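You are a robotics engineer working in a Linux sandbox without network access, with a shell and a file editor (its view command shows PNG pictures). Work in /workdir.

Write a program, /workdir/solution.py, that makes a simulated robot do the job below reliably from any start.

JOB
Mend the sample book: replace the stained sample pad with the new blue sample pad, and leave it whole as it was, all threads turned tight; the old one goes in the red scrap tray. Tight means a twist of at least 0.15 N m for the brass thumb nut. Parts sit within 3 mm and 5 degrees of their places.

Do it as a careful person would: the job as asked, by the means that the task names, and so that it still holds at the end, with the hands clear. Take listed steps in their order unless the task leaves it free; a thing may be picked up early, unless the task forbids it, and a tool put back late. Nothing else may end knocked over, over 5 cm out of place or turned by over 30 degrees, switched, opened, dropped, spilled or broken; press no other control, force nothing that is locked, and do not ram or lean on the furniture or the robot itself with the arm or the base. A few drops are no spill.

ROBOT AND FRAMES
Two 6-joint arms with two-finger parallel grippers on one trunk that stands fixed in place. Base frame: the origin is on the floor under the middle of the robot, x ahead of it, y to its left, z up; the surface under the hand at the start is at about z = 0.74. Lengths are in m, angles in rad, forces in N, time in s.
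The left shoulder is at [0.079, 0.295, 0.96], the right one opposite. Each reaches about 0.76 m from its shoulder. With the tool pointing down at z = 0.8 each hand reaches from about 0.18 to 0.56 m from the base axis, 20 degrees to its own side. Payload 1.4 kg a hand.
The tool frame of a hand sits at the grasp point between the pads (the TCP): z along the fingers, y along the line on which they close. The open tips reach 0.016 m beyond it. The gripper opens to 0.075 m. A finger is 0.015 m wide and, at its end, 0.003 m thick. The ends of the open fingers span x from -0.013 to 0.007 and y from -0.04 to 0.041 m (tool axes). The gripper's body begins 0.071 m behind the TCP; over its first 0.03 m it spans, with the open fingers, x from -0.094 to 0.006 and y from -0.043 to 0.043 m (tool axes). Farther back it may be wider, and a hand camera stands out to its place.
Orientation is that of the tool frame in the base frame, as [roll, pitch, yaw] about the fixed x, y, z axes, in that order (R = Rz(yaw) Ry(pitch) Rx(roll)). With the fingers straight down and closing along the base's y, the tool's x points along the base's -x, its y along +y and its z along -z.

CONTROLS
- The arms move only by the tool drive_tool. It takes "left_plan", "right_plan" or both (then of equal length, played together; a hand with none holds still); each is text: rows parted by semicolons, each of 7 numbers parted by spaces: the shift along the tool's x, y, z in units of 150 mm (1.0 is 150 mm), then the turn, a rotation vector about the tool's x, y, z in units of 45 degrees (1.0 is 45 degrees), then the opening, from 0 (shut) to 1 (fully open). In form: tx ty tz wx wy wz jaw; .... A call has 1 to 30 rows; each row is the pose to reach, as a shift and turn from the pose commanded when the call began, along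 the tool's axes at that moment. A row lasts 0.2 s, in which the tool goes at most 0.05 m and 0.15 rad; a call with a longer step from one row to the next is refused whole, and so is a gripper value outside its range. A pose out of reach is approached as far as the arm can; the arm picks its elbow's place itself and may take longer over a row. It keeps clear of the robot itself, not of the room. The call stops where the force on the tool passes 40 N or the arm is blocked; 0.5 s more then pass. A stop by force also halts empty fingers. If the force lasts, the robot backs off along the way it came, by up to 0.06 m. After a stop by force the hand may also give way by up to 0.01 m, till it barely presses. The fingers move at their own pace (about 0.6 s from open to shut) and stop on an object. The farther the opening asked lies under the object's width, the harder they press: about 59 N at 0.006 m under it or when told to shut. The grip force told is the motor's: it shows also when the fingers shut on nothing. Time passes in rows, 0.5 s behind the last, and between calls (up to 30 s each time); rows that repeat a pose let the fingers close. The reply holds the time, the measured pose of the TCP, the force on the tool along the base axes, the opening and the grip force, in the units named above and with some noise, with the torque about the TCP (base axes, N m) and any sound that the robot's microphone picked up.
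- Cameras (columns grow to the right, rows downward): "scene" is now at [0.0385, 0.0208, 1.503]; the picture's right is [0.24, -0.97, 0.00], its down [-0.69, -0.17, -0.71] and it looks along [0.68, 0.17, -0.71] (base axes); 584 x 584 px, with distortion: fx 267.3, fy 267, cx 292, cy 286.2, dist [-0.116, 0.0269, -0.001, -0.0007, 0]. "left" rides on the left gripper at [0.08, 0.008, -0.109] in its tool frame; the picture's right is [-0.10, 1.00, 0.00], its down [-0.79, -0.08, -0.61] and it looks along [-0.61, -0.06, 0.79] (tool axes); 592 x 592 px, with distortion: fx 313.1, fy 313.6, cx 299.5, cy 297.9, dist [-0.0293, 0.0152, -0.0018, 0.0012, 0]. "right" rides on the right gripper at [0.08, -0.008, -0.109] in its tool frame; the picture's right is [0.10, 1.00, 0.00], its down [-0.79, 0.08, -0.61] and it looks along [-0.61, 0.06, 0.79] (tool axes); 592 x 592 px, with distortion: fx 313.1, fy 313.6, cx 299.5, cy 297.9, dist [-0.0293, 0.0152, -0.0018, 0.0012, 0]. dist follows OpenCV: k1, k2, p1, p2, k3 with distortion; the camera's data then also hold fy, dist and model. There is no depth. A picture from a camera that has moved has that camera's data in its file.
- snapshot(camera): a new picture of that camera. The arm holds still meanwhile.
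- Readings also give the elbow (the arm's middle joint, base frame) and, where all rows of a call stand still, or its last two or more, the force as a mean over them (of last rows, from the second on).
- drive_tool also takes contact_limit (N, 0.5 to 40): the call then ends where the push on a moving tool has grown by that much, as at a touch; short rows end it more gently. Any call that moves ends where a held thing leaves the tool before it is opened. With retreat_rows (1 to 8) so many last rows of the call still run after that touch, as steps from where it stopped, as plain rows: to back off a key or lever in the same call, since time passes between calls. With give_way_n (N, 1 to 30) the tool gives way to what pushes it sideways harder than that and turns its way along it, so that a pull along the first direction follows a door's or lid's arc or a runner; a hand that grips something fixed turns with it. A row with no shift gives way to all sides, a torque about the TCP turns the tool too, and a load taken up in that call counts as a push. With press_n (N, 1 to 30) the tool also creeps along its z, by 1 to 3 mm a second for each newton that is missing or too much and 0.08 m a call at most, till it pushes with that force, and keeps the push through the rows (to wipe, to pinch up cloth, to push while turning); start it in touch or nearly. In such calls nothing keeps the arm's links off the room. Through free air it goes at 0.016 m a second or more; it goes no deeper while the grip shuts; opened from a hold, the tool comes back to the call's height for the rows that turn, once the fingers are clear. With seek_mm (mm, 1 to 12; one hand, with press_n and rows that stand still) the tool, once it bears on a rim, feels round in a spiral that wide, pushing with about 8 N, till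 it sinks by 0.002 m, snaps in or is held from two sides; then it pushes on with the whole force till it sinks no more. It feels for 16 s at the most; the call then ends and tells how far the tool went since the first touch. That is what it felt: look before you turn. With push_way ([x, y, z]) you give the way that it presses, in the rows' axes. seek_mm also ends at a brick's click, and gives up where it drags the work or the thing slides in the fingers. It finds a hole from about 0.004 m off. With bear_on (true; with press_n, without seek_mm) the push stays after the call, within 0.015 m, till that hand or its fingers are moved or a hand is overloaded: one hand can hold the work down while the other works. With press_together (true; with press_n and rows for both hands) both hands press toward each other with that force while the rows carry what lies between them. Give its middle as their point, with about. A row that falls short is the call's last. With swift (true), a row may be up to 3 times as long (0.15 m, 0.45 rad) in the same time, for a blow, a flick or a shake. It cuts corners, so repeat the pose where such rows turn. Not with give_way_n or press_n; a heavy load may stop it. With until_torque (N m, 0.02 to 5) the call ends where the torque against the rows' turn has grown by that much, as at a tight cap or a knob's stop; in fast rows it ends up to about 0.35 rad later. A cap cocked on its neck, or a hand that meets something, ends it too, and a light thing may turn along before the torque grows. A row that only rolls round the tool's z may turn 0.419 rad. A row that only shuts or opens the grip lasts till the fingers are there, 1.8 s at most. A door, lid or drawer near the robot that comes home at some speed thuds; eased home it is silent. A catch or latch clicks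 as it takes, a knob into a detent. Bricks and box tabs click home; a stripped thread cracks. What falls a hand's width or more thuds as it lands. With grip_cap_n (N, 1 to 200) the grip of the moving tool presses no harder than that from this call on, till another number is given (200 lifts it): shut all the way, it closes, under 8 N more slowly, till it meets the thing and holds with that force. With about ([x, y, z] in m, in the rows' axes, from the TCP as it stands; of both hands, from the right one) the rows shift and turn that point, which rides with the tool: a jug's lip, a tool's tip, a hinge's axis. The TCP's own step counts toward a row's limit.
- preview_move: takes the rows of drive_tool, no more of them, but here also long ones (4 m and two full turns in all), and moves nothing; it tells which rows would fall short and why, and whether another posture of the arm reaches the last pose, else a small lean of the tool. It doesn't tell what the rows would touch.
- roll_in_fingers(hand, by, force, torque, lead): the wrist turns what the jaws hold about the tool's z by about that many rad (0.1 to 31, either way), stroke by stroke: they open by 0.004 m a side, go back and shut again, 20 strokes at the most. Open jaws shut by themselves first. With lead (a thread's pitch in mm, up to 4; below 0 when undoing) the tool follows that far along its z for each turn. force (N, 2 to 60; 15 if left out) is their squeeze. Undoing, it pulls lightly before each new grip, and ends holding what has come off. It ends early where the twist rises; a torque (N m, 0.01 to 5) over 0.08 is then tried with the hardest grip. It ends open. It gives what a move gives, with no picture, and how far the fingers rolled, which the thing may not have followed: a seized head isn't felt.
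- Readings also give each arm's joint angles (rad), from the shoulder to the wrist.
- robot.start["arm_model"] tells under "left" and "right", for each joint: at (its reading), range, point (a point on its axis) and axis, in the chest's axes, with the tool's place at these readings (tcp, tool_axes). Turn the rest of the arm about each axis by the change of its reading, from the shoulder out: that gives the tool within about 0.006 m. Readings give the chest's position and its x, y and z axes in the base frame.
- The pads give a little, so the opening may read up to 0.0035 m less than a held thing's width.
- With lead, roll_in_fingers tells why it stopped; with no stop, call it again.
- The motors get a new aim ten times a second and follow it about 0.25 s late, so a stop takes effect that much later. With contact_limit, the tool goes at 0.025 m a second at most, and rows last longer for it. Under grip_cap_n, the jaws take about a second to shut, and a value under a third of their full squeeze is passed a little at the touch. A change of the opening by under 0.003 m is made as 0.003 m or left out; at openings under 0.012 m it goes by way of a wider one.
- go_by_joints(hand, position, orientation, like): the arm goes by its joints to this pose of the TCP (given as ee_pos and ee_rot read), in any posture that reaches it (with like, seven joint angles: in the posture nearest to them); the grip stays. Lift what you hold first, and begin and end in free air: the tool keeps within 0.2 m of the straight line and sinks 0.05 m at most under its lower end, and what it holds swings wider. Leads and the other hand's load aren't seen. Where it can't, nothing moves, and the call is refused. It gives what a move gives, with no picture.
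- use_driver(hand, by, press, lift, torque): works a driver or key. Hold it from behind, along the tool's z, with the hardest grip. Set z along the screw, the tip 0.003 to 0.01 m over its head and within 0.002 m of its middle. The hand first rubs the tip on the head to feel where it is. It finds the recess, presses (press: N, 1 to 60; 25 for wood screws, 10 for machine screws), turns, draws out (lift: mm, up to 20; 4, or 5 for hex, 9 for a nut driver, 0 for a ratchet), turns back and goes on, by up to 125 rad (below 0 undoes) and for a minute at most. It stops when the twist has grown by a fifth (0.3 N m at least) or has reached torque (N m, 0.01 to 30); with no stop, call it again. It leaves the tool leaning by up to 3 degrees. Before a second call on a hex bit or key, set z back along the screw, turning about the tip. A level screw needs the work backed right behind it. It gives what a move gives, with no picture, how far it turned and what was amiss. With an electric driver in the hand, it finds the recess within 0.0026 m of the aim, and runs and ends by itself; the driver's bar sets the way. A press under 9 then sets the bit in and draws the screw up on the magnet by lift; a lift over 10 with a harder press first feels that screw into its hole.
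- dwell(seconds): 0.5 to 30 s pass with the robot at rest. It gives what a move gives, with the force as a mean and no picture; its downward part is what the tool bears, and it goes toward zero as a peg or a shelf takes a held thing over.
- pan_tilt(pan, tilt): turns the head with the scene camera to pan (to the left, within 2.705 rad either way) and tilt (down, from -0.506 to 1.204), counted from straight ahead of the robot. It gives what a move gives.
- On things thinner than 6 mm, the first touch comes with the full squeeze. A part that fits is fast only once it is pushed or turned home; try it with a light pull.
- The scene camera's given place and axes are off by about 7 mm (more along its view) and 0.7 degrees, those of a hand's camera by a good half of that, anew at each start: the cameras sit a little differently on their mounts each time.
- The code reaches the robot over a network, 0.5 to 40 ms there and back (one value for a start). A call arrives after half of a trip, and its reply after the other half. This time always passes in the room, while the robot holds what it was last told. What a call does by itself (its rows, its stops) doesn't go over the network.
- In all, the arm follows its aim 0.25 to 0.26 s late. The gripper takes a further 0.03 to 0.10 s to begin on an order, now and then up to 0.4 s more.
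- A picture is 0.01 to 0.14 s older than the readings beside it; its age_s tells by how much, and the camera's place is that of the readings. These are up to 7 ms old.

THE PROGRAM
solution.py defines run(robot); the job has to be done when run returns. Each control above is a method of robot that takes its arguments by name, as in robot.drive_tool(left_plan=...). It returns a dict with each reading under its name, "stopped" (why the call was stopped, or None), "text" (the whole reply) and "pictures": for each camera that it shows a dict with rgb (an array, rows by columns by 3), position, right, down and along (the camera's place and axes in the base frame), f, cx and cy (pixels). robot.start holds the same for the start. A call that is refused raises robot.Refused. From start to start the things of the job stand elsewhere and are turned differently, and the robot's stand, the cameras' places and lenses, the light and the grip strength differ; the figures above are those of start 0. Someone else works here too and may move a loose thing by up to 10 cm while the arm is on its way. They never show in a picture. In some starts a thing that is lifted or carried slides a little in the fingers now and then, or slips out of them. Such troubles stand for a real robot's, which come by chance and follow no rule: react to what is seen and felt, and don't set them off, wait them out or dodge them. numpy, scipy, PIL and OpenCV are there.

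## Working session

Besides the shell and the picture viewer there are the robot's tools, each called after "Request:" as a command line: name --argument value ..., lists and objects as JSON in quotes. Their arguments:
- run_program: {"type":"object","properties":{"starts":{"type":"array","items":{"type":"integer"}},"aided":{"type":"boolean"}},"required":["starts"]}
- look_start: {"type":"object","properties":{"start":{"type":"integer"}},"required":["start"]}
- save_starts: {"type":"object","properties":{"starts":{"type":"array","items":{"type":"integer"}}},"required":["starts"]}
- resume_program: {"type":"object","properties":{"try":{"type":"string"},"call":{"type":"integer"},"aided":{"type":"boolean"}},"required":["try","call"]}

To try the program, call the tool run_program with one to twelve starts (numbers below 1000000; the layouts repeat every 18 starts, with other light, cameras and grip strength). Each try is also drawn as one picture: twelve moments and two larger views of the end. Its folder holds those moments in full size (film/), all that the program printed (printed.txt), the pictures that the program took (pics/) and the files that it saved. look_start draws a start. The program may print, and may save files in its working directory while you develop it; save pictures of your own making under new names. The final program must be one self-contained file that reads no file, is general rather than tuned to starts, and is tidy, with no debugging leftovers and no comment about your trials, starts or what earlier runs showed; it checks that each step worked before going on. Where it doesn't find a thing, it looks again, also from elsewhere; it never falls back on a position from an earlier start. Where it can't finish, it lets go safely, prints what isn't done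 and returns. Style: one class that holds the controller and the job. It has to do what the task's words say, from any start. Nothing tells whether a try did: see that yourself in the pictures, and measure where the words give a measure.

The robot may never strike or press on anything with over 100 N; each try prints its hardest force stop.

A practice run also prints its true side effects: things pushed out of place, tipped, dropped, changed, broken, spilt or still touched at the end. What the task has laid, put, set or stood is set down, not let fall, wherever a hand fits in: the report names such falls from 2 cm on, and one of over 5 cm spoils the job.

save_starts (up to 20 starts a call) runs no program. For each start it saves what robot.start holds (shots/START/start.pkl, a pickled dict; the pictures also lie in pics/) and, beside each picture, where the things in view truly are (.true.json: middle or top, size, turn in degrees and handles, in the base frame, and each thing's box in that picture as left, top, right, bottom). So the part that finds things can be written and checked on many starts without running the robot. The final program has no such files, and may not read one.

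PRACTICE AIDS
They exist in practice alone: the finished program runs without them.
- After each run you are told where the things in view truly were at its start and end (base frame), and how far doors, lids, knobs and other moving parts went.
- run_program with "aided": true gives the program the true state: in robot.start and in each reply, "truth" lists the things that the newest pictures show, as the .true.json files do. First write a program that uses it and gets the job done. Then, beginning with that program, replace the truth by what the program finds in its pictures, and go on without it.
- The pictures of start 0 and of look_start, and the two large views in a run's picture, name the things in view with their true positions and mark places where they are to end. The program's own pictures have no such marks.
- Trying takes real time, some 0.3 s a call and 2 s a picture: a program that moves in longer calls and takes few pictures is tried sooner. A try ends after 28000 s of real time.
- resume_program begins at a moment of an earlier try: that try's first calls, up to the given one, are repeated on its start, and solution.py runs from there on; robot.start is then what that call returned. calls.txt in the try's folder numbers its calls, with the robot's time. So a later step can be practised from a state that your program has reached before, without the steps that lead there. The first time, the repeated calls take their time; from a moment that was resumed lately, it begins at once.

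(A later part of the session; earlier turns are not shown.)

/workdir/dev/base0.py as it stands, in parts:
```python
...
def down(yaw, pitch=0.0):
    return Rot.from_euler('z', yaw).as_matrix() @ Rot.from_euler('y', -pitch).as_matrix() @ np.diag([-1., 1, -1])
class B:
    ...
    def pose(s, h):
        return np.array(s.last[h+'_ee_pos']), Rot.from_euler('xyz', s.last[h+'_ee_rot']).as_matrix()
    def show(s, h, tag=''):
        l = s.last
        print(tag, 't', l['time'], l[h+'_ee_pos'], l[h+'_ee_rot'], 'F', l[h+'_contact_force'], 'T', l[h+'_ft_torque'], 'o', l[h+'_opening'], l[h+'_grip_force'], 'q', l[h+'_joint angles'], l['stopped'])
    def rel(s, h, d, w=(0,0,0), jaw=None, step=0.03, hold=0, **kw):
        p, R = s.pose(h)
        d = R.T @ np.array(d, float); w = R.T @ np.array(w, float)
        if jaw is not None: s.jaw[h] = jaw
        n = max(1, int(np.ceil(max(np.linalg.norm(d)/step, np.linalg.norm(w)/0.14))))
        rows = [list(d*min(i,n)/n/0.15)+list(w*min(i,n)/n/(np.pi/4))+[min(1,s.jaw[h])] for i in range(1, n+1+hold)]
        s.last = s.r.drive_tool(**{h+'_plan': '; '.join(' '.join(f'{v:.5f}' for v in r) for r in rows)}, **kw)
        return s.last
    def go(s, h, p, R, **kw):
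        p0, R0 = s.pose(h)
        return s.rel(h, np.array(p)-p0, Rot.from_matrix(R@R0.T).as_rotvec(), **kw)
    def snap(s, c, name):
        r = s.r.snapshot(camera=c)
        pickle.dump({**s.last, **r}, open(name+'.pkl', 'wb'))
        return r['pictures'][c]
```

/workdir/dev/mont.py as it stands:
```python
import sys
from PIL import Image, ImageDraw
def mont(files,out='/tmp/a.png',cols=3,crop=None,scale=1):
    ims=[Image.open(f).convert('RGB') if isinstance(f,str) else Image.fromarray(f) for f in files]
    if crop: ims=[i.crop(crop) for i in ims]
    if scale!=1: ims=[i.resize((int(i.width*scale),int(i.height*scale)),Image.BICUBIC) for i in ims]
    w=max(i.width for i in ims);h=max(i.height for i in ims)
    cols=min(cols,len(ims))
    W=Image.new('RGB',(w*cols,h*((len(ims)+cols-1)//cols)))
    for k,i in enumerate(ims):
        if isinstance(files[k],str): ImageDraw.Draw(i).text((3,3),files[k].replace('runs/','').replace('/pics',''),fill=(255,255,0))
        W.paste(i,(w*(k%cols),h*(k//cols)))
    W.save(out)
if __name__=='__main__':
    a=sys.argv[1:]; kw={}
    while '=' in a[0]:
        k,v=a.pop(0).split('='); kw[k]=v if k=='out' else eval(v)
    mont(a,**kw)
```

Request:
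run_program --starts '[0]' --aided true

```text
start 0: the program ran to its end; ended at 131 s after 18 calls; force stops 0; side effects: sample cover is still touched; sample nut is still touched; picture: runs/005_start0/film.png
truly, at the start (base frame, m): sample book middle [0.473, 0.164, 0.77], turned -143.0 degrees; red sample pad middle [0.473, 0.164, 0.754], turned -143.0 degrees; green sample pad middle [0.473, 0.164, 0.766], turned -143.0 degrees; blue sample pad middle [0.632, 0.442, 0.752], turned 113.0 degrees; front cover middle [0.473, 0.164, 0.788], turned -143.0 degrees; brass thumb nut middle [0.522, 0.182, 0.799], turned -143.0 degrees; brass thumb nut middle [0.443, 0.121, 0.799], turned -143.0 degrees; stained sample pad middle [0.473, 0.164, 0.778], turned -143.0 degrees; scrap tray top [0.559, -0.14, 0.744], turned -87.0 degrees; red scrap tray middle [0.559, -0.14, 0.755], turned -87.0 degrees; spare pad board middle [0.559, 0.378, 0.746], turned -76.0 degrees
truly, at the end (base frame, m): sample book middle [0.453, 0.191, 0.779], turned -139.0 degrees; red sample pad middle [0.452, 0.191, 0.763], turned -139.0 degrees; green sample pad middle [0.453, 0.191, 0.775], turned -139.0 degrees; blue sample pad middle [0.632, 0.442, 0.752], turned 113.0 degrees; front cover middle [0.454, 0.192, 0.797], turned -139.0 degrees; brass thumb nut middle [0.503, 0.213, 0.804], turned -139.0 degrees; brass thumb nut middle [0.428, 0.147, 0.811], turned -42.0 degrees; stained sample pad middle [0.454, 0.192, 0.787], turned -139.0 degrees; scrap tray top [0.559, -0.14, 0.744], turned -87.0 degrees; spare pad board middle [0.559, 0.378, 0.746], turned -76.0 degrees; red scrap tray middle [0.559, -0.14, 0.755], turned -87.0 degrees; sample book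 leaflet middle [0.798, 0.057, 0.873], turned -90.0 degrees
9.0 0
    brass thumb nut [0.518, 0.2, 0.799] -139.0 0
    brass thumb nut [0.443, 0.134, 0.799] -61.0 0
{'stopped': None, 'taken': ''}
    sample book [0.47, 0.179, 0.77] -139.0 0
    brass thumb nut [0.518, 0.2, 0.799] -139.0 0
    brass thumb nut [0.443, 0.134, 0.799] -61.0 0
 t 82.9 [0.448, 0.125, 0.8086] [3.124, -0.01, -1.412] F [-1.3, 0.4, 0.2] T [0.0, 0.0, -0.03] o 0.0232 34.4 q [0.325, 0.667, 0.0, 1.635, 0.85, 1.552, 2.054] the arm has no room for the strokes
{'stopped': 'the arm has no room for the strokes', 'time': 82.9, 'fingers rolled': -0.052, 'strokes': 3}
    sample book [0.47, 0.184, 0.77] -139.0 0
    brass thumb nut [0.518, 0.204, 0.799] -139.0 0
    brass thumb nut [0.443, 0.139, 0.799] -47.0 0
{'stopped': None, 'taken': ''}
    sample book [0.47, 0.184, 0.77] -139.0 0
    brass thumb nut [0.518, 0.204, 0.799] -139.0 0
    brass thumb nut [0.443, 0.139, 0.799] -47.0 0
 t 106.5 [0.4466, 0.1276, 0.8085] [3.11, -0.033, -1.4] F [2.1, -2.0, 1.3] T [0.12, 0.07, 0.0] o 0.0232 32.6 q [0.311, 0.661, 0.0, 1.651, 0.841, 1.527, 2.051] the arm has no room for the strokes
{'stopped': 'the arm has no room for the strokes', 'time': 106.5, 'fingers rolled': -0.052, 'strokes': 3}
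    sample book [0.469, 0.185, 0.77] -140.0 0
    brass thumb nut [0.517, 0.205, 0.799] -140.0 0
    brass thumb nut [0.441, 0.141, 0.799] -46.0 0
{'stopped': None, 'taken': ''}
    sample book [0.469, 0.185, 0.77] -140.0 0
    brass thumb nut [0.517, 0.205, 0.799] -140.0 0
    brass thumb nut [0.441, 0.141, 0.799] -46.0 0
 t 130.5 [0.4451, 0.1299, 0.8078] [3.093, -0.038, -1.389] F [2.4, -1.4, -0.1] T [0.1, 0.12, -0.03] o 0.0232 35.0 q [0.3, 0.665, 0.0, 1.649, 0.853, 1.513, 2.051] the arm has no room for the strokes
{'stopped': 'the arm has no room for the strokes', 'time': 130.5, 'fingers rolled': -0.052, 'strokes': 3}
    sample book [0.467, 0.187, 0.77] -140.0 0
    brass thumb nut [0.516, 0.206, 0.799] -140.0 0
    brass thumb nut [0.439, 0.143, 0.799] -43.0 0
{'stopped': None, 'taken': ''}
    sample book [0.467, 0.187, 0.77] -140.0 0
    brass thumb nut [0.516, 0.207, 0.799] -140.0 0
    brass thumb nut [0.439, 0.143, 0.799] -43.0 0
 t 131.4 [0.4339, 0.1344, 0.8208] [3.049, -0.016, -1.386] F [-0.7, 0.0, -6.1] T [-0.2, 0.01, -0.05] o 0.0236 19.0 q [0.298, 0.641, 0.0, 1.63, 0.946, 1.513, 2.051] None
{'stopped': None, 'taken': ''}
    sample book [0.453, 0.191, 0.779] -139.0 4
    brass thumb nut [0.503, 0.213, 0.804] -139.0 4
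    brass thumb nut [0.428, 0.147, 0.811] -42.0 4
```

```bash
cd /workdir; head -16 runs/005_start0/printed.txt | cut -c1-250;  python3 dev/mont.py cols=3 'crop=(100,0,500,450)' $(ls runs/005_start0/pics/*_left.png | sed -n '2,4p')
```

```text
 t 6.7 [0.4424, 0.1193, 0.8127] [-3.141, 0.001, 2.787] F [9.4, -4.3, -0.7] T [0.04, 0.1, 0.0] o 0.045 0.1 q [0.433, 0.888, 0.0, 1.216, 1.035, 1.571, 0.079] None
 t 7.4 [0.4431, 0.1197, 0.8119] [-3.141, 0.003, 2.789] F [0.2, 0.6, 1.6] T [-0.01, 0.06, 0.0] o 0.045 0.1 q [0.431, 0.892, 0.0, 1.216, 1.031, 1.571, 0.079] None
 t 9.5 [0.4412, 0.1197, 0.8099] [-3.138, -0.005, 2.796] F [-4.6, 1.3, -0.2] T [-0.05, -0.02, -0.04] o 0.0242 16.6 q [0.431, 0.894, 0.0, 1.22, 1.031, 1.566, 0.086] None
 t 56.8 [0.4488, 0.1218, 0.8096] [3.14, -0.018, -1.423] F [1.9, -2.6, -0.1] T [-0.04, -0.1, 0.0] o 0.0236 35.2 q [0.332, 0.66, 0.0, 1.644, 0.833, 1.555, 2.053] the arm has no room for the strokes
{'stopped': 'the arm has no room for the strokes', 'time': 56.8, 'fingers rolled': -1.187, 'strokes': 5}
    sample book [0.47, 0.179, 0.77] -139.0 0
    brass thumb nut [0.518, 0.2, 0.799] -139.0 0
    brass thumb nut [0.443, 0.134, 0.799] -61.0 0
{'stopped': None, 'taken': ''}
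    sample book [0.47, 0.179, 0.77] -139.0 0
    brass thumb nut [0.518, 0.2, 0.799] -139.0 0
    brass thumb nut [0.443, 0.134, 0.799] -61.0 0
 t 82.9 [0.448, 0.125, 0.8086] [3.124, -0.01, -1.412] F [-1.3, 0.4, 0.2] T [0.0, 0.0, -0.03] o 0.0232 34.4 q [0.325, 0.667, 0.0, 1.635, 0.85, 1.552, 2.054] the arm has no room for the strokes
{'stopped': 'the arm has no room for the strokes', 'time': 82.9, 'fingers rolled': -0.052, 'strokes': 3}
    sample book [0.47, 0.184, 0.77] -139.0 0
    brass thumb nut [0.518, 0.204, 0.799] -139.0 0
```

View /tmp/a.png

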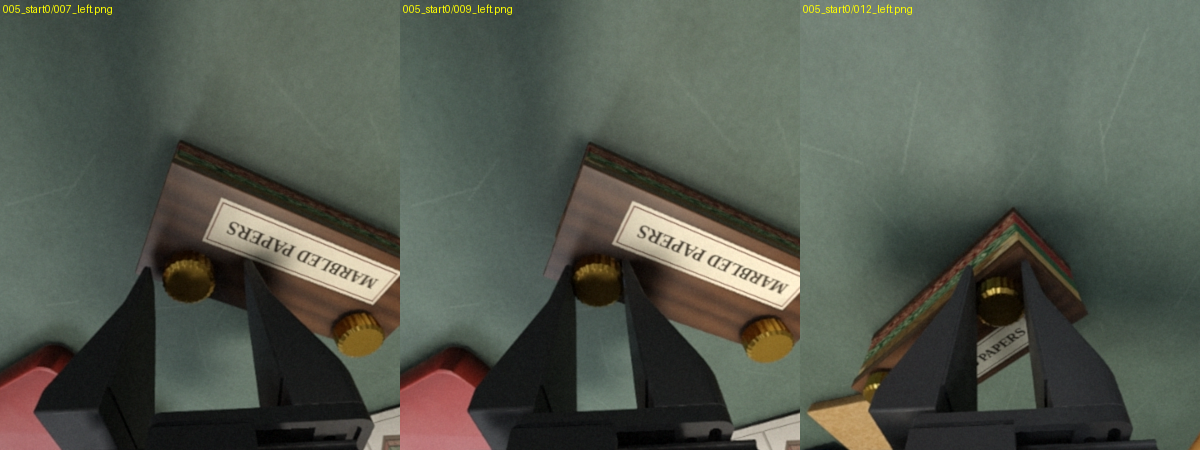

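```bash
cd /workdir; cat >> dev/base0.py <<'EOF'
def extra(r,names=('sample book','brass thumb nut')):
    e={k:v for k,v in r.items() if not k.startswith(('left_','right_','chest','head','left joints')) and k not in('text','pictures','truth','stopped','time','taken')}
    print('    ',e if e else '',' | '.join(f"{t['name'][:6]} {t['centre']} {t['yaw']} {t['tilt']}" for t in r.get('truth',[]) if t['name'] in names))
EOF
cat dev/base0.py > solution.py; cat >> solution.py <<'EOF'
def run(robot):
    b = B(robot)
    b.go('right', [0.25,-0.35,0.95], down(0))
    c=np.array([0.443,0.119,0.811]); yaw=np.radians(-100)
    b.go('left', c+[0,0,.03], down(yaw),jaw=.6)
    b.go('left', c+[0,0,.03], down(yaw))
    b.go('left', c, down(yaw),step=.01); b.show('left')
    b.go('left', c, down(yaw)); b.show('left')
    b.snap('left','l0')
    for i in range(12):
        b.rel('left',[0,0,0],jaw=0,grip_cap_n=30); b.show('left','shut')
        if i==0:
            for k in range(5):
                b.rel('left',[0,0,0],[0,0,0.1],hold=2); b.show('left','small'); extra(b.last)
        b.rel('left',[0,0,0.0005],[0,0,2.8 if i else 2.3]); b.show('left','turn'); extra(b.last)
        b.rel('left',[0,0,0],jaw=.55)
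        if i%3==0: b.snap('left',f'm{i}')
        b.rel('left',[0,0,0],[0,0,-2.8]); extra(b.last)
    b.rel('left',[0,0,0],jaw=0,grip_cap_n=30)
    b.rel('left',[0,0,0.03]); b.show('left')
    extra(robot.snapshot(camera='left'))
EOF
```

```text
(no output)
```

Request:
run_program --starts '[0]' --aided true

```text
start 0: the program ran to its end; ended at 164 s after 66 calls; force stops 0; side effects: none; picture: runs/006_start0/film.png
truly, at the start (base frame, m): sample book middle [0.473, 0.164, 0.77], turned -143.0 degrees; red sample pad middle [0.473, 0.164, 0.754], turned -143.0 degrees; green sample pad middle [0.473, 0.164, 0.766], turned -143.0 degrees; blue sample pad middle [0.632, 0.442, 0.752], turned 113.0 degrees; front cover middle [0.473, 0.164, 0.788], turned -143.0 degrees; brass thumb nut middle [0.522, 0.182, 0.799], turned -143.0 degrees; brass thumb nut middle [0.443, 0.121, 0.799], turned -143.0 degrees; stained sample pad middle [0.473, 0.164, 0.778], turned -143.0 degrees; scrap tray top [0.559, -0.14, 0.744], turned -87.0 degrees; red scrap tray middle [0.559, -0.14, 0.755], turned -87.0 degrees; spare pad board middle [0.559, 0.378, 0.746], turned -76.0 degrees
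truly, at the end (base frame, m): sample book middle [0.458, 0.195, 0.77], turned -156.0 degrees; red sample pad middle [0.458, 0.195, 0.754], turned -156.0 degrees; green sample pad middle [0.458, 0.195, 0.766], turned -156.0 degrees; blue sample pad middle [0.632, 0.442, 0.752], turned 113.0 degrees; front cover middle [0.458, 0.195, 0.788], turned -156.0 degrees; brass thumb nut middle [0.51, 0.201, 0.799], turned -156.0 degrees; brass thumb nut middle [0.418, 0.161, 0.799], turned -125.0 degrees; stained sample pad middle [0.458, 0.195, 0.778], turned -156.0 degrees; scrap tray top [0.559, -0.14, 0.744], turned -87.0 degrees; red scrap tray middle [0.559, -0.14, 0.755], turned -87.0 degrees; sample book leaflet middle [0.798, 0.057, 0.873], turned -90.0 degrees
.8 q [0.553, 0.845, 0.0, 1.325, 1.051, 1.606, -1.19] None
turn t 118.8 [0.4404, 0.1183, 0.8105] [-3.08, -0.066, -2.099] F [9.3, -2.8, -1.9] T [0.0, 0.13, -0.09] o 0.0 7.8 q [0.312, 0.705, 0.0, 1.573, 0.819, 1.492, 1.36] None
      sample [0.458, 0.195, 0.77] -156.0 0 | brass  [0.51, 0.201, 0.799] -156.0 0 | brass  [0.418, 0.161, 0.799] -125.0 0
      sample [0.458, 0.195, 0.77] -156.0 0 | brass  [0.51, 0.201, 0.799] -156.0 0 | brass  [0.418, 0.161, 0.799] -125.0 0
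shut t 126.6 [0.4401, 0.1206, 0.8103] [-3.086, -0.07, 1.391] F [-0.7, -0.3, -0.4] T [-0.04, 0.0, 0.04] o 0.0 0.1 q [0.557, 0.84, 0.0, 1.333, 1.045, 1.614, -1.19] None
turn t 131.2 [0.441, 0.118, 0.8111] [-3.085, -0.07, -2.099] F [9.3, -3.1, -1.7] T [-0.06, 0.14, -0.12] o 0.0 0.0 q [0.312, 0.71, 0.0, 1.562, 0.827, 1.491, 1.36] None
      sample [0.458, 0.195, 0.77] -156.0 0 | brass  [0.51, 0.201, 0.799] -156.0 0 | brass  [0.418, 0.161, 0.799] -125.0 0
      sample [0.458, 0.195, 0.77] -156.0 0 | brass  [0.51, 0.201, 0.799] -156.0 0 | brass  [0.418, 0.161, 0.799] -125.0 0
shut t 138.9 [0.442, 0.1194, 0.8115] [-3.086, -0.07, 1.393] F [0.6, -0.6, -0.6] T [-0.03, 0.02, 0.03] o 0.0 0.0 q [0.555, 0.848, 0.0, 1.314, 1.058, 1.614, -1.19] None
turn t 143.5 [0.4411, 0.1182, 0.8099] [-3.093, -0.071, -2.103] F [3.9, -1.5, -1.2] T [0.0, 0.02, -0.04] o 0.0 0.0 q [0.311, 0.723, 0.0, 1.548, 0.841, 1.491, 1.353] None
      sample [0.458, 0.195, 0.77] -156.0 0 | brass  [0.51, 0.201, 0.799] -156.0 0 | brass  [0.418, 0.161, 0.799] -125.0 0
      sample [0.458, 0.195, 0.77] -156.0 0 | brass  [0.51, 0.201, 0.799] -156.0 0 | brass  [0.418, 0.161, 0.799] -125.0 0
shut t 151.5 [0.4411, 0.1195, 0.8119] [-3.098, -0.072, 1.393] F [-1.1, 1.0, 0.1] T [-0.02, 0.02, 0.02] o 0.0 10.0 q [0.559, 0.834, 0.0, 1.339, 1.037, 1.621, -1.185] None
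turn t 156.2 [0.4383, 0.1184, 0.8113] [-3.107, -0.074, -2.098] F [-8.3, 3.0, -0.5] T [-0.15, -0.1, -0.11] o 0.0 10.1 q [0.314, 0.719, 0.0, 1.545, 0.859, 1.492, 1.36] None
      sample [0.458, 0.195, 0.77] -156.0 0 | brass  [0.51, 0.201, 0.799] -156.0 0 | brass  [0.418, 0.161, 0.799] -125.0 0
      sample [0.458, 0.195, 0.77] -156.0 0 | brass  [0.51, 0.201, 0.799] -156.0 0 | brass  [0.418, 0.161, 0.799] -125.0 0
 t 164.4 [0.4427, 0.1192, 0.8398] [-3.105, -0.075, 1.391] F [-0.2, 0.1, -3.9] T [-0.04, -0.11, -0.06] o 0.0 7.9 q [0.56, 0.796, 0.0, 1.292, 1.117, 1.627, -1.187] None
      sample [0.458, 0.195, 0.77] -156.0 0 | brass  [0.51, 0.201, 0.799] -156.0 0 | brass  [0.418, 0.161, 0.799] -125.0 0
```

```bash
cd /workdir; head -42 runs/006_start0/printed.txt | sed 's/ q \[.*\]//' | cut -c1-250;  python3 dev/mont.py cols=3 'crop=(100,50,500,400)' $(ls runs/006_start0/pics/*_left.png | sed -n '2,7p')
```

```text
 t 7.5 [0.4444, 0.1172, 0.8135] [-3.141, 0.001, 1.394] F [-0.3, 0.0, 0.8] T [0.01, 0.04, 0.04] o 0.045 0.1 None
 t 8.2 [0.4428, 0.1181, 0.8104] [-3.14, 0.0, 1.396] F [0.1, -0.1, 1.2] T [-0.01, 0.09, 0.03] o 0.045 0.0 None
shut t 10.5 [0.4427, 0.1154, 0.8095] [3.14, 0.002, 1.388] F [-2.5, 1.1, 0.6] T [-0.07, -0.03, -0.03] o 0.0 32.5 None
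small t 11.6 [0.4429, 0.1159, 0.8096] [3.136, 0.003, 1.483] F [-2.8, 0.9, 0.4] T [-0.06, -0.02, -0.03] o 0.0 32.4 None
      sample [0.476, 0.18, 0.77] -140.0 0 | brass  [0.524, 0.2, 0.799] -140.0 0 | brass  [0.447, 0.136, 0.799] -109.0 0
small t 12.7 [0.4428, 0.1159, 0.8093] [3.131, 0.009, 1.578] F [-3.0, -0.3, -0.9] T [0.0, -0.06, -0.05] o 0.0 32.0 None
      sample [0.476, 0.18, 0.77] -140.0 0 | brass  [0.524, 0.2, 0.799] -140.0 0 | brass  [0.447, 0.136, 0.799] -109.0 0
small t 13.8 [0.4429, 0.1155, 0.8093] [3.133, 0.002, 1.681] F [-2.6, 1.2, 0.0] T [-0.09, -0.05, -0.01] o 0.0 32.3 None
      sample [0.476, 0.18, 0.77] -140.0 0 | brass  [0.524, 0.2, 0.799] -140.0 0 | brass  [0.447, 0.136, 0.799] -109.0 0
small t 14.9 [0.4431, 0.1151, 0.8092] [3.135, 0.003, 1.78] F [-0.9, 0.1, 0.5] T [-0.02, -0.07, -0.04] o 0.0 32.3 None
      sample [0.475, 0.18, 0.77] -140.0 0 | brass  [0.524, 0.2, 0.799] -140.0 0 | brass  [0.447, 0.136, 0.799] -109.0 0
small t 16.0 [0.4439, 0.1147, 0.8092] [3.133, 0.005, 1.881] F [2.4, -2.0, 1.9] T [0.02, -0.01, -0.04] o 0.0 32.5 None
      sample [0.475, 0.18, 0.77] -140.0 0 | brass  [0.524, 0.2, 0.799] -140.0 0 | brass  [0.447, 0.136, 0.799] -109.0 0
turn t 20.0 [0.4483, 0.1137, 0.8087] [-3.13, 0.007, -2.096] F [-3.6, 1.5, -0.8] T [-0.15, -0.08, -0.13] o 0.0 32.3 None
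      sample [0.472, 0.182, 0.77] -143.0 0 | brass  [0.522, 0.2, 0.799] -143.0 0 | brass  [0.442, 0.139, 0.799] -111.0 0
      sample [0.461, 0.192, 0.77] -153.0 0 | brass  [0.513, 0.201, 0.799] -153.0 0 | brass  [0.424, 0.155, 0.799] -121.0 0
shut t 27.6 [0.4406, 0.1203, 0.8067] [-3.096, -0.009, 1.391] F [-0.1, -0.6, -0.9] T [0.01, 0.0, 0.0] o 0.0 0.0 None
turn t 32.1 [0.4402, 0.117, 0.8066] [-3.1, -0.014, -2.1] F [6.5, -2.1, 0.7] T [-0.04, 0.15, -0.09] o 0.0 0.1 None
      sample [0.461, 0.192, 0.77] -153.0 0 | brass  [0.513, 0.201, 0.799] -153.0 0 | brass  [0.424, 0.155, 0.799] -121.0 0
      sample [0.459, 0.194, 0.77] -155.0 0 | brass  [0.511, 0.201, 0.799] -155.0 0 | brass  [0.42, 0.159, 0.799] -124.0 0
shut t 40.1 [0.4415, 0.12, 0.8083] [-3.095, -0.026, 1.391] F [-1.7, 2.3, -0.4] T [0.0, 0.0, 0.0] o 0.0 4.8 None
turn t 44.6 [0.4399, 0.1185, 0.807] [-3.094, -0.031, -2.101] F [5.8, -2.3, -0.6] T [-0.03, 0.06, -0.04] o 0.0 4.3 None
      sample [0.459, 0.194, 0.77] -155.0 0 | brass  [0.511, 0.201, 0.799] -155.0 0 | brass  [0.42, 0.159, 0.799] -124.0 0
      sample [0.458, 0.195, 0.77] -156.0 0 | brass  [0.51, 0.201, 0.799] -156.0 0 | brass  [0.419, 0.16, 0.799] -125.0 0
shut t 52.1 [0.4402, 0.1191, 0.8077] [-3.086, -0.039, 1.391] F [-8.9, 5.2, 0.0] T [0.0, -0.07, -0.06] o 0.0 0.1 None
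turn t 56.6 [0.4406, 0.119, 0.8083] [-3.086, -0.035, -2.096] F [5.7, -1.8, -1.9] T [-0.15, 0.08, -0.11] o 0.0 0.0 None
      sample [0.458, 0.195, 0.77] -156.0 0 | brass  [0.51, 0.201, 0.799] -156.0 0 | brass  [0.419, 0.16, 0.799] -125.0 0
      sample [0.458, 0.195, 0.77] -156.0 0 | brass  [0.51, 0.201, 0.799] -156.0 0 | brass  [0.418, 0.161, 0.799] -125.0 0
shut t 64.5 [0.4419, 0.12, 0.8082] [-3.077, -0.038, 1.393] F [5.8, -3.7, -1.0] T [0.12, 0.06, -0.04] o 0.0 0.1 None
turn t 69.0 [0.4415, 0.1179, 0.8086] [-3.079, -0.042, -2.101] F [5.4, -1.9, -0.8] T [-0.02, 0.09, -0.08] o 0.0 0.0 None
      sample [0.458, 0.195, 0.77] -156.0 0 | brass  [0.51, 0.201, 0.799] -156.0 0 | brass  [0.418, 0.161, 0.799] -125.0 0
      sample [0.458, 0.195, 0.77] -156.0 0 | brass  [0.51, 0.201, 0.799] -156.0 0 | brass  [0.418, 0.161, 0.799] -125.0 0
shut t 77.0 [0.441, 0.1188, 0.8091] [-3.077, -0.04, 1.391] F [1.2, -0.6, -0.2] T [0.0, 0.04, -0.02] o 0.0 0.0 None
turn t 81.5 [0.4402, 0.1166, 0.809] [-3.079, -0.046, -2.103] F [6.1, -1.4, -2.0] T [-0.04, 0.09, -0.07] o 0.0 0.0 None
      sample [0.458, 0.195, 0.77] -156.0 0 | brass  [0.51, 0.201, 0.799] -156.0 0 | brass  [0.418, 0.161, 0.799] -125.0 0
      sample [0.458, 0.195, 0.77] -156.0 0 | brass  [0.51, 0.201, 0.799] -156.0 0 | brass  [0.418, 0.161, 0.799] -125.0 0
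shut t 89.4 [0.4409, 0.1199, 0.8082] [-3.082, -0.052, 1.393] F [2.9, -2.3, 0.4] T [0.0, 0.05, 0.02] o 0.0 12.0 None
turn t 93.9 [0.4402, 0.1176, 0.8099] [-3.08, -0.052, -2.101] F [4.7, -1.9, -0.7] T [-0.02, 0.07, -0.06] o 0.0 11.3 None
      sample [0.458, 0.195, 0.77] -156.0 0 | brass  [0.51, 0.201, 0.799] -156.0 0 | brass  [0.418, 0.161, 0.799] -125.0 0
      sample [0.458, 0.195, 0.77] -156.0 0 | brass  [0.51, 0.201, 0.799] -156.0 0 | brass  [0.418, 0.161, 0.799] -125.0 0
shut t 101.4 [0.4415, 0.1204, 0.8093] [-3.08, -0.056, 1.391] F [2.2, -2.2, -0.7] T [0.04, 0.01, 0.02] o 0.0 0.1 None
turn t 105.9 [0.4407, 0.1187, 0.8095] [-3.079, -0.056, -2.1] F [6.7, -2.1, -1.0] T [-0.05, 0.09, -0.12] o 0.0 0.2 None
```

View /tmp/a.png

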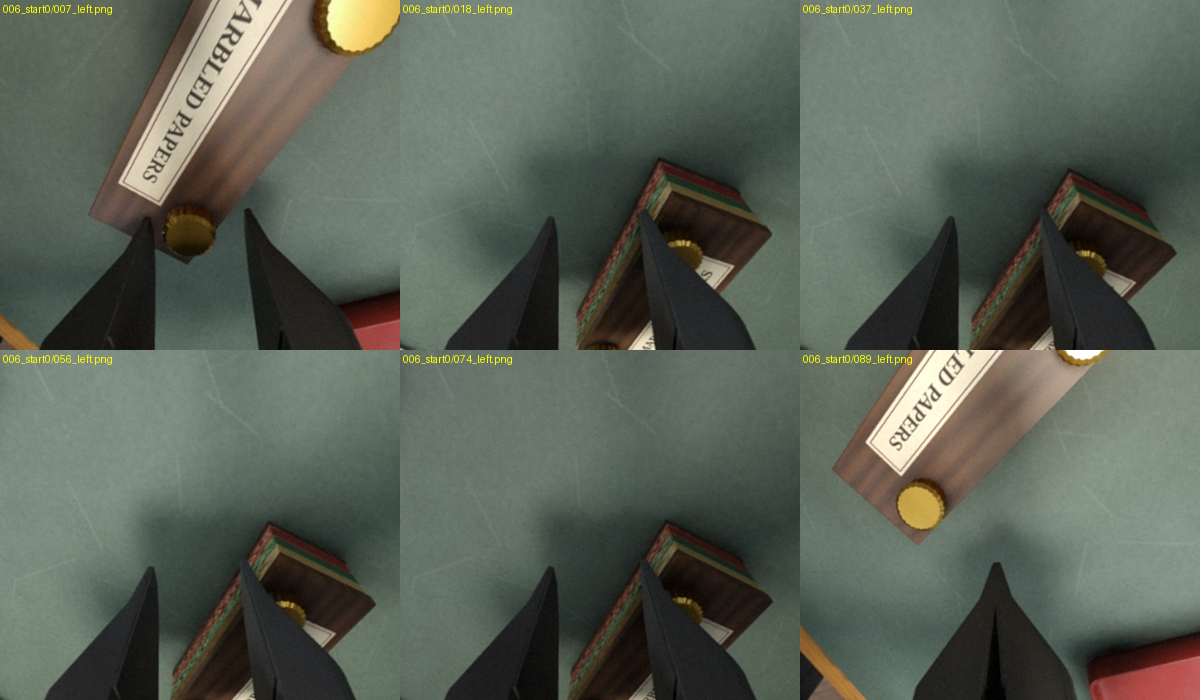

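```bash
cd /workdir; python3 dev/mont.py cols=5 'crop=(130,180,480,440)' $(for i in $(seq 0 17) 18 22; do echo shots/$i/pics/000_left.png; done); python3 -c "
import pickle,numpy as np
from scipy.spatial.transform import Rotation as Rot
np.set_printoptions(precision=4,suppress=True,linewidth=200)
for s in [0,1,2,3,4,18]:
    d=pickle.load(open(f'shots/{s}/start.pkl','rb'));pic=d['pictures']['left']
    p=np.array(d['left_ee_pos']);R=Rot.from_euler('xyz',d['left_ee_rot']).as_matrix()
    print(R.T@(pic['position']-p), (np.array([pic['right'],pic['along']])@R).ravel(),pic['f'],pic['cx'],pic['cy'],pic['dist'],pic['rgb'].shape,d['pictures']['scene']['f'],d['pictures']['scene']['rgb'].shape)
"
```

```text
[ 0.0804  0.0068 -0.1093] [-0.0963  0.9954  0.0009 -0.6094 -0.0597  0.7907] 313.1 299.5 297.9 [-0.0293  0.0152 -0.0018  0.0012  0.    ] (592, 592, 3) 267.3 (584, 584, 3)
[ 0.0809  0.0065 -0.1095] [-0.0968  0.9954 -0.0014 -0.6108 -0.0583  0.7896] 313.1 299.5 297.9 [-0.0293  0.0152 -0.0018  0.0012  0.    ] (592, 592, 3) 280.1 (584, 584, 3)
[ 0.0788  0.0082 -0.1095] [-0.0965  0.9953  0.0011 -0.6095 -0.06    0.7904] 313.1 299.5 297.9 [-0.0293  0.0152 -0.0018  0.0012  0.    ] (592, 592, 3) 291.4 (584, 584, 3)
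[ 0.0795  0.0061 -0.1096] [-0.0974  0.9953 -0.002  -0.6083 -0.058   0.7916] 313.1 299.5 297.9 [-0.0293  0.0152 -0.0018  0.0012  0.    ] (592, 592, 3) 294.7 (584, 584, 3)
[ 0.0791  0.0071 -0.1096] [-0.097   0.9953  0.0013 -0.6089 -0.0603  0.791 ] 313.1 299.5 297.9 [-0.0293  0.0152 -0.0018  0.0012  0.    ] (592, 592, 3) 317.1 (584, 584, 3)
[ 0.0799  0.0094 -0.1098] [-0.0964  0.9953 -0.0002 -0.6093 -0.0589  0.7907] 313.1 299.5 297.9 [-0.0293  0.0152 -0.0018  0.0012  0.    ] (592, 592, 3) 321.3 (584, 584, 3)
```

View /tmp/a.png

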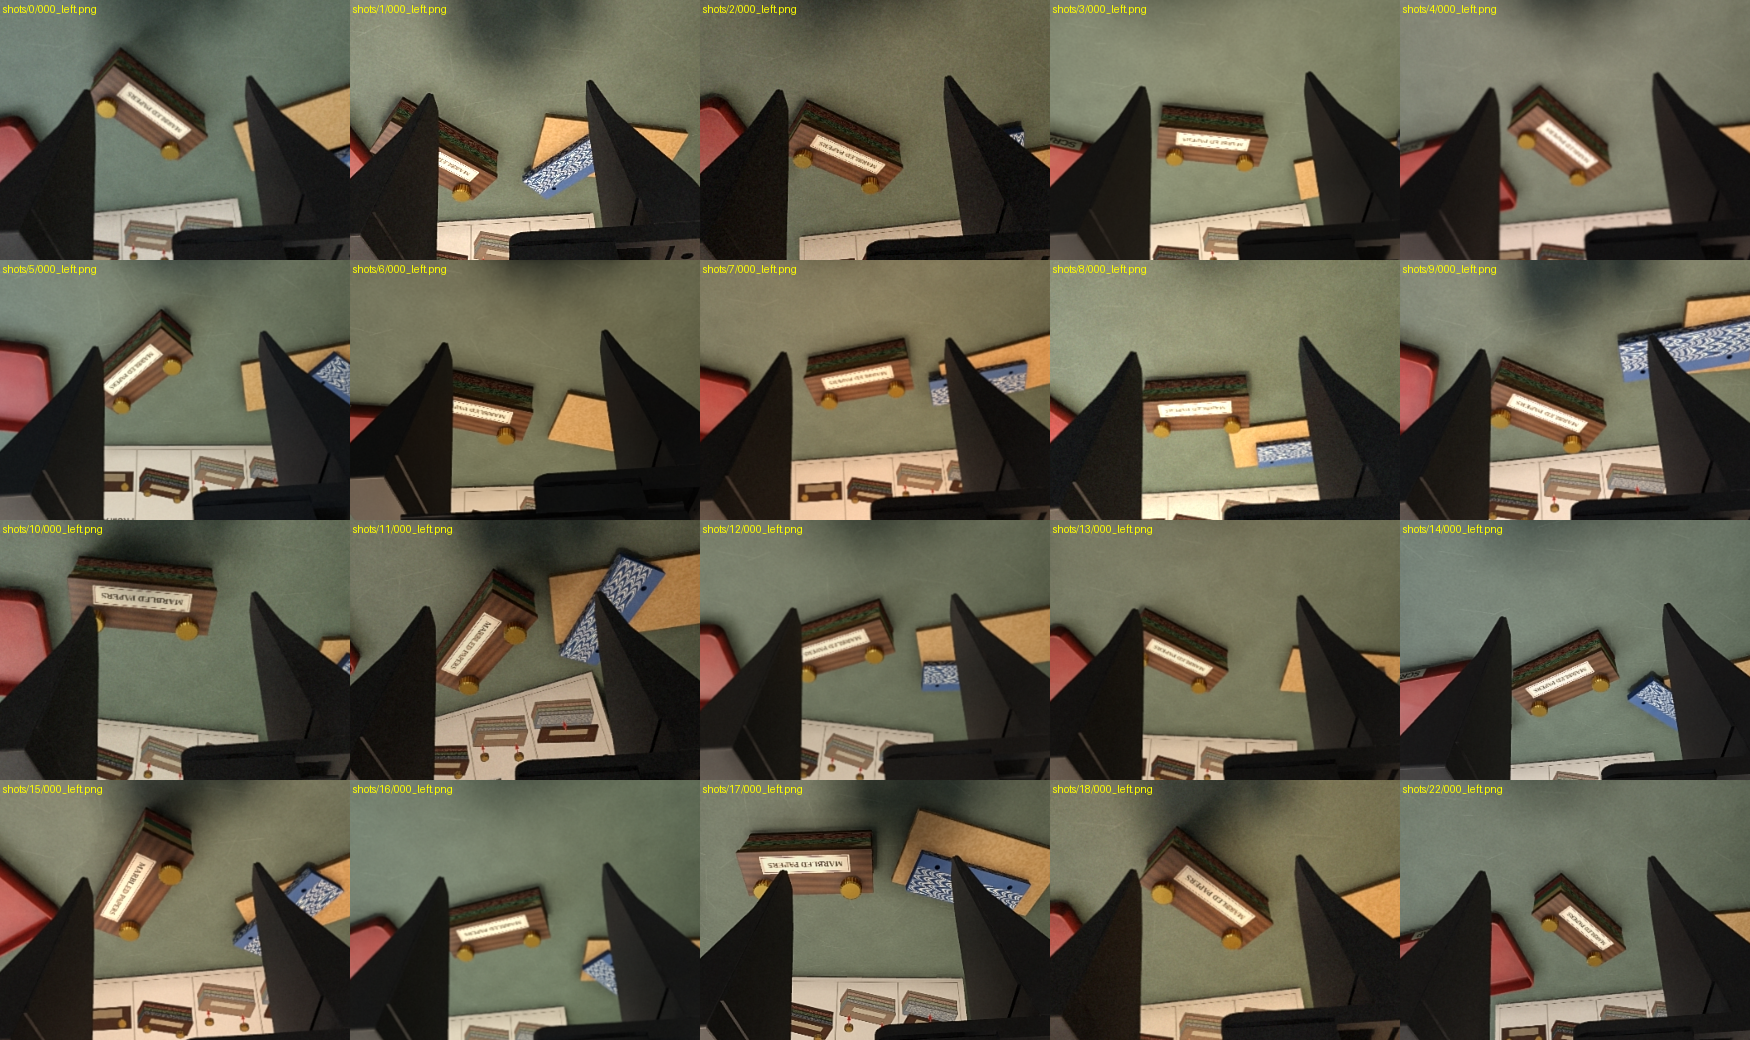

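```bash
cd /workdir; cat >> dev/base0.py <<'EOF'
class C(B):
    """dead-reckoned command"""
    def __init__(s, robot):
        super().__init__(robot); s.cmd={h:s.pose(h) for h in('left','right')}
    def go(s,h,p=None,R=None,jaw=None,step=0.03,turn=0.14,hold=0,**kw):
        p0,R0=s.cmd[h]
        p=p0 if p is None else np.array(p,float); R=R0 if R is None else R
        d=R0.T@(p-p0); w=Rot.from_matrix(R0.T@R).as_rotvec()
        if jaw is not None: s.jaw[h] = jaw
        n = max(1, int(np.ceil(max(np.linalg.norm(d)/step, np.linalg.norm(w)/turn))))
        rows = [list(d*min(i,n)/n/0.15)+list(w*min(i,n)/n/(np.pi/4))+[min(1,s.jaw[h])] for i in range(1, n+1+hold)]
        s.last = s.r.drive_tool(**{h+'_plan': '; '.join(' '.join(f'{v:.6f}' for v in r) for r in rows)}, **kw)
        s.cmd[h]=(p,R)
        return s.last
    def err(s,h,tag=''):
        p,R=s.pose(h); l=s.last
        print(tag,'t',l['time'],'e',np.round((p-s.cmd[h][0])*1e3,1),np.round(np.degrees(Rot.from_matrix(R@s.cmd[h][1].T).as_rotvec()),1),'F',l[h+'_contact_force'],'T',l[h+'_ft_torque'],'o',l[h+'_opening'],l[h+'_grip_force'],l['stopped'] or '')
EOF
cat dev/base0.py > solution.py; cat >> solution.py <<'EOF'
def run(robot):
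    b = C(robot)
    t=[t for t in robot.start['truth'] if t['name']=='front cover'][0]
    c=np.array(t['centre'])
    b.go('right', [0.25,-0.35,0.95], down(0))
    b.go('left', [0.2,0.55,0.95], down(0.5)); b.snap('scene','s0')
    b.go('left', [0.3,0.55,0.80], down(0.5))
    for j in (1,.75,.33,0):
        b.go('left',jaw=j); b.snap('left',f'f{int(j*100):03d}')
    b.go('left', [0.3,0.4,0.88], down(0),jaw=1)
    rng=np.random.default_rng(0); k=0
    for yaw in list(np.linspace(-120,80,6))+list(np.linspace(60,-100,5)):
        for z,pitch in ((0.05,0),(0.09,0.3),(0.055,0)):
            R=down(np.radians(yaw),pitch)
            b.go('left',c+[0,0,z]+R[:,0]*0.01+rng.normal(0,0.004,3),R,hold=1); b.err('left')
            b.snap('left',f'c{k:02d}'); k+=1
    b.go('left',[0.33,0.1,0.9],down(0),jaw=.33)
    b.go('left',[0.3,0.0,0.85],down(0))
    b.go('right',[0.33,-0.13,0.9],down(np.pi/2,0.5)); b.err('right'); b.snap('right','r0')
    b.go('right',[0.33,-0.11,0.87],down(np.pi/2,1.0)); b.err('right'); b.snap('right','r1')
    print('.'*1500)
EOF
```

```text
(no output)
```

Request:
run_program --starts '[0,10,17]' --aided true

```text
start 0: the program ran to its end; ended at 71 s after 85 calls; force stops 0; side effects: none; picture: runs/007_start0/film.png
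truly, at the start (base frame, m): sample book middle [0.473, 0.164, 0.77], turned -143.0 degrees; red sample pad middle [0.473, 0.164, 0.754], turned -143.0 degrees; green sample pad middle [0.473, 0.164, 0.766], turned -143.0 degrees; blue sample pad middle [0.632, 0.442, 0.752], turned 113.0 degrees; front cover middle [0.473, 0.164, 0.788], turned -143.0 degrees; brass thumb nut middle [0.522, 0.182, 0.799], turned -143.0 degrees; brass thumb nut middle [0.443, 0.121, 0.799], turned -143.0 degrees; stained sample pad middle [0.473, 0.164, 0.778], turned -143.0 degrees; scrap tray top [0.559, -0.14, 0.744], turned -87.0 degrees; red scrap tray middle [0.559, -0.14, 0.755], turned -87.0 degrees; spare pad board middle [0.559, 0.378, 0.746], turned -76.0 degrees
truly, at the end (base frame, m): sample book middle [0.473, 0.164, 0.77], turned -143.0 degrees; red sample pad middle [0.473, 0.164, 0.754], turned -143.0 degrees; green sample pad middle [0.473, 0.164, 0.766], turned -143.0 degrees; blue sample pad middle [0.632, 0.442, 0.752], turned 113.0 degrees; front cover middle [0.473, 0.164, 0.788], turned -143.0 degrees; brass thumb nut middle [0.522, 0.182, 0.799], turned -143.0 degrees; brass thumb nut middle [0.443, 0.121, 0.799], turned -143.0 degrees; stained sample pad middle [0.473, 0.164, 0.778], turned -143.0 degrees; scrap tray top [0.559, -0.14, 0.744], turned -87.0 degrees; red scrap tray middle [0.559, -0.14, 0.755], turned -87.0 degrees
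0.1 
 t 52.4 e [-0.9 -0.3 -1.5] [0.3 0.4 0.1] F [2.7, -0.3, -0.1] T [0.04, 0.01, -0.03] o 0.0747 0.0 
 t 53.7 e [-0.4 -0.7  1.4] [-0.2 -0.2 -0.1] F [-12.9, 3.9, -0.7] T [-0.02, -0.11, 0.09] o 0.0747 0.2 
 t 55.4 e [-1.1  0.1 -2.7] [0.2 0.5 0.4] F [8.4, -2.8, -0.1] T [0.08, 0.05, 0.05] o 0.0747 0.1 
 t 56.8 e [-0.8 -0.3 -1.4] [ 0.5  0.2 -0.1] F [10.9, -3.5, -0.2] T [0.14, 0.11, 0.06] o 0.0747 0.0 
 t 58.1 e [ 0.  -0.4  1.3] [-0.6 -0.1 -0.1] F [-11.1, 4.7, -0.4] T [-0.04, 0.03, -0.01] o 0.0747 0.0 
 t 59.8 e [-2.3  0.5 -1.3] [ 0.1  0.6 -0. ] F [8.7, -2.2, -0.2] T [-0.14, -0.04, -0.02] o 0.0747 0.2 
 t 61.1 e [-1.6  0.8 -4.8] [0.4 0.7 0.3] F [-7.9, 0.0, -3.2] T [0.01, -0.05, 0.09] o 0.0747 0.0 
 t 62.5 e [-1.1 -0.   0.1] [-0.4  0.1  0.1] F [0.3, -0.1, 0.1] T [-0.03, 0.07, -0.09] o 0.0747 0.1 
 t 69.8 e [ -5.8 -11.5   0.3] [-1.1  1.1 -3.8] F [0.3, 0.4, 0.7] T [-0.09, 0.07, -0.05] o 0.075 0.0 
 t 71.1 e [-2.4 -8.4  5.7] [-1.1  0.7 -3.6] F [4.8, 0.0, 1.8] T [-0.09, 0.03, 0.02] o 0.075 0.0 
.........................................................................................................................................................................................................................................................................................................................................................................................................................................................................................................................................................................................................................................................................................................................................................................................................................................................................................................................................................................................................................................................................................................................................................................................................................................................................................................................................................................................................................................................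...................................................................................................

start 10: the program ran to its end; ended at 73 s after 85 calls; force stops 0; side effects: none; picture: runs/007_start10/film.png
truly, at the start (base frame, m): sample book middle [0.421, 0.186, 0.77], turned -100.0 degrees; red sample pad middle [0.421, 0.186, 0.754], turned -100.0 degrees; green sample pad middle [0.421, 0.186, 0.766], turned -100.0 degrees; blue sample pad middle [0.588, 0.508, 0.758], turned -109.0 degrees; front cover middle [0.421, 0.186, 0.788], turned -100.0 degrees; brass thumb nut middle [0.446, 0.232, 0.799], turned -100.0 degrees; brass thumb nut middle [0.428, 0.134, 0.799], turned -100.0 degrees; stained sample pad middle [0.421, 0.186, 0.778], turned -100.0 degrees; scrap tray top [0.481, -0.068, 0.744], turned -100.0 degrees; red scrap tray middle [0.481, -0.068, 0.755], turned -100.0 degrees; spare pad board middle [0.569, 0.51, 0.746], turned -92.0 degrees
truly, at the end (base frame, m): sample book middle [0.421, 0.186, 0.77], turned -100.0 degrees; red sample pad middle [0.421, 0.186, 0.754], turned -100.0 degrees; green sample pad middle [0.421, 0.186, 0.766], turned -100.0 degrees; blue sample pad middle [0.588, 0.508, 0.758], turned -109.0 degrees; front cover middle [0.421, 0.186, 0.788], turned -100.0 degrees; brass thumb nut middle [0.446, 0.232, 0.799], turned -100.0 degrees; brass thumb nut middle [0.428, 0.134, 0.799], turned -100.0 degrees; stained sample pad middle [0.421, 0.186, 0.778], turned -100.0 degrees; scrap tray top [0.481, -0.068, 0.744], turned -100.0 degrees; red scrap tray middle [0.481, -0.068, 0.755], turned -100.0 degrees
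] T [0.0, 0.0, 0.0] o 0.075 0.1 
 t 53.5 e [-0.5  0.6 -1.2] [0.2 0.3 0.2] F [5.8, -1.9, 1.3] T [0.09, 0.08, 0.07] o 0.075 0.1 
 t 54.9 e [-0.8 -2.5 -0.2] [-0.2 -0.2  0.1] F [-2.0, 0.5, -0.4] T [-0.03, 0.0, 0.0] o 0.075 0.0 
 t 56.7 e [-1.1  1.  -1.3] [0.2 0.6 0.3] F [0.8, -0.4, 0.0] T [0.0, 0.01, 0.02] o 0.075 0.1 
 t 58.0 e [-2.1  1.8 -1.7] [0.5 0.3 0.1] F [1.6, -0.7, 0.2] T [0.03, 0.01, 0.03] o 0.075 0.0 
 t 59.4 e [0.  0.8 0.8] [-0.4 -0.3 -0. ] F [-3.5, 1.3, -0.7] T [-0.03, -0.06, -0.01] o 0.075 0.1 
 t 61.1 e [-0.3  1.  -2.1] [-0.   0.4  0.3] F [8.7, -3.5, -1.3] T [0.13, 0.07, 0.05] o 0.075 0.1 
 t 62.5 e [-1.3 -1.1 -1.3] [ 0.3  0.3 -0.2] F [-1.6, -0.1, -1.8] T [0.07, -0.07, 0.04] o 0.075 0.0 
 t 63.9 e [0.1 1.  0.8] [-0.2  0.1 -0.3] F [-1.9, 1.3, 0.2] T [0.01, 0.01, 0.02] o 0.075 0.1 
 t 71.5 e [-3.2 -5.1 -1.1] [-0.8  0.5 -1.7] F [-5.4, -3.1, -1.3] T [-0.04, 0.11, -0.02] o 0.075 0.1 
 t 73.0 e [-1.5 -3.1  1.6] [-0.6 -0.1 -1.2] F [1.1, -2.0, 4.1] T [0.01, 0.12, 0.04] o 0.075 0.1 
.........................................................................................................................................................................................................................................................................................................................................................................................................................................................................................................................................................................................................................................................................................................................................................................................................................................................................................................................................................................................................................................................................................................................................................................................................................................................................................................................................................................................................................................................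...................................................................................................

start 17: the program ran to its end; ended at 73 s after 85 calls; force stops 0; side effects: none; picture: runs/007_start17/film.png
truly, at the start (base frame, m): sample book middle [0.452, 0.178, 0.77], turned -92.0 degrees; red sample pad middle [0.452, 0.178, 0.754], turned -92.0 degrees; green sample pad middle [0.452, 0.178, 0.766], turned -92.0 degrees; blue sample pad middle [0.502, 0.372, 0.758], turned 69.0 degrees; front cover middle [0.452, 0.178, 0.788], turned -92.0 degrees; brass thumb nut middle [0.469, 0.227, 0.799], turned -92.0 degrees; brass thumb nut middle [0.466, 0.127, 0.799], turned -92.0 degrees; stained sample pad middle [0.452, 0.178, 0.778], turned -92.0 degrees; scrap tray top [0.499, -0.16, 0.744], turned -68.0 degrees; spare pad board middle [0.482, 0.385, 0.746], turned -110.0 degrees; red scrap tray middle [0.499, -0.16, 0.755], turned -68.0 degrees
truly, at the end (base frame, m): sample book middle [0.452, 0.178, 0.77], turned -92.0 degrees; red sample pad middle [0.452, 0.178, 0.754], turned -92.0 degrees; green sample pad middle [0.452, 0.178, 0.766], turned -92.0 degrees; front cover middle [0.452, 0.178, 0.788], turned -92.0 degrees; brass thumb nut middle [0.469, 0.227, 0.799], turned -92.0 degrees; brass thumb nut middle [0.466, 0.127, 0.799], turned -92.0 degrees; stained sample pad middle [0.452, 0.178, 0.778], turned -92.0 degrees; scrap tray top [0.499, -0.16, 0.744], turned -68.0 degrees; red scrap tray middle [0.499, -0.16, 0.755], turned -68.0 degrees; spare pad board middle [0.482, 0.385, 0.746], turned -110.0 degrees
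01] o 0.0749 0.1 
 t 53.9 e [-1.5  1.2 -2.1] [ 0.2  0.5 -0.1] F [2.0, -0.6, 0.1] T [0.06, 0.01, -0.09] o 0.0749 0.0 
 t 55.2 e [ 0.2 -1.8  1. ] [-0.2 -0.4 -0.1] F [-3.1, 1.1, -0.6] T [-0.02, -0.04, 0.0] o 0.0749 0.1 
 t 57.0 e [-1.   1.4 -2.3] [0.2 0.7 0.6] F [2.4, -0.3, -0.2] T [0.01, 0.08, 0.03] o 0.0749 0.0 
 t 58.4 e [-1.8 -0.9 -1.7] [0.5 0.5 0.3] F [2.7, -0.5, -0.1] T [0.05, 0.04, 0.06] o 0.0749 0.1 
 t 59.8 e [ 0.9 -0.9  1.6] [-0.5 -0.2 -0. ] F [-1.9, 0.5, -0.9] T [0.0, 0.01, -0.03] o 0.0749 0.0 
 t 61.6 e [-1.2  0.4 -2.9] [0.1 0.4 0.2] F [3.2, -1.7, -0.2] T [0.01, 0.02, 0.01] o 0.0749 0.0 
 t 63.0 e [-1.7 -0.5 -2.4] [0.4 0.2 0. ] F [-4.5, 0.4, -1.6] T [0.01, -0.08, 0.05] o 0.0749 0.1 
 t 64.3 e [1.7 0.6 2.4] [-0.3 -0.3 -0. ] F [-0.5, 0.7, 1.0] T [-0.04, 0.11, -0.04] o 0.0749 0.0 
 t 71.8 e [-1.2 -9.   1.8] [-1.   0.9 -3.2] F [-7.1, -2.0, -3.0] T [-0.05, -0.1, -0.12] o 0.0749 0.1 
 t 73.2 e [-1.8 -5.9  1.7] [-1.   0.4 -2.8] F [-1.2, -2.6, 2.0] T [-0.06, 0.11, 0.0] o 0.0749 0.2 
.........................................................................................................................................................................................................................................................................................................................................................................................................................................................................................................................................................................................................................................................................................................................................................................................................................................................................................................................................................................................................................................................................................................................................................................................................................................................................................................................................................................................................................................................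...................................................................................................
```

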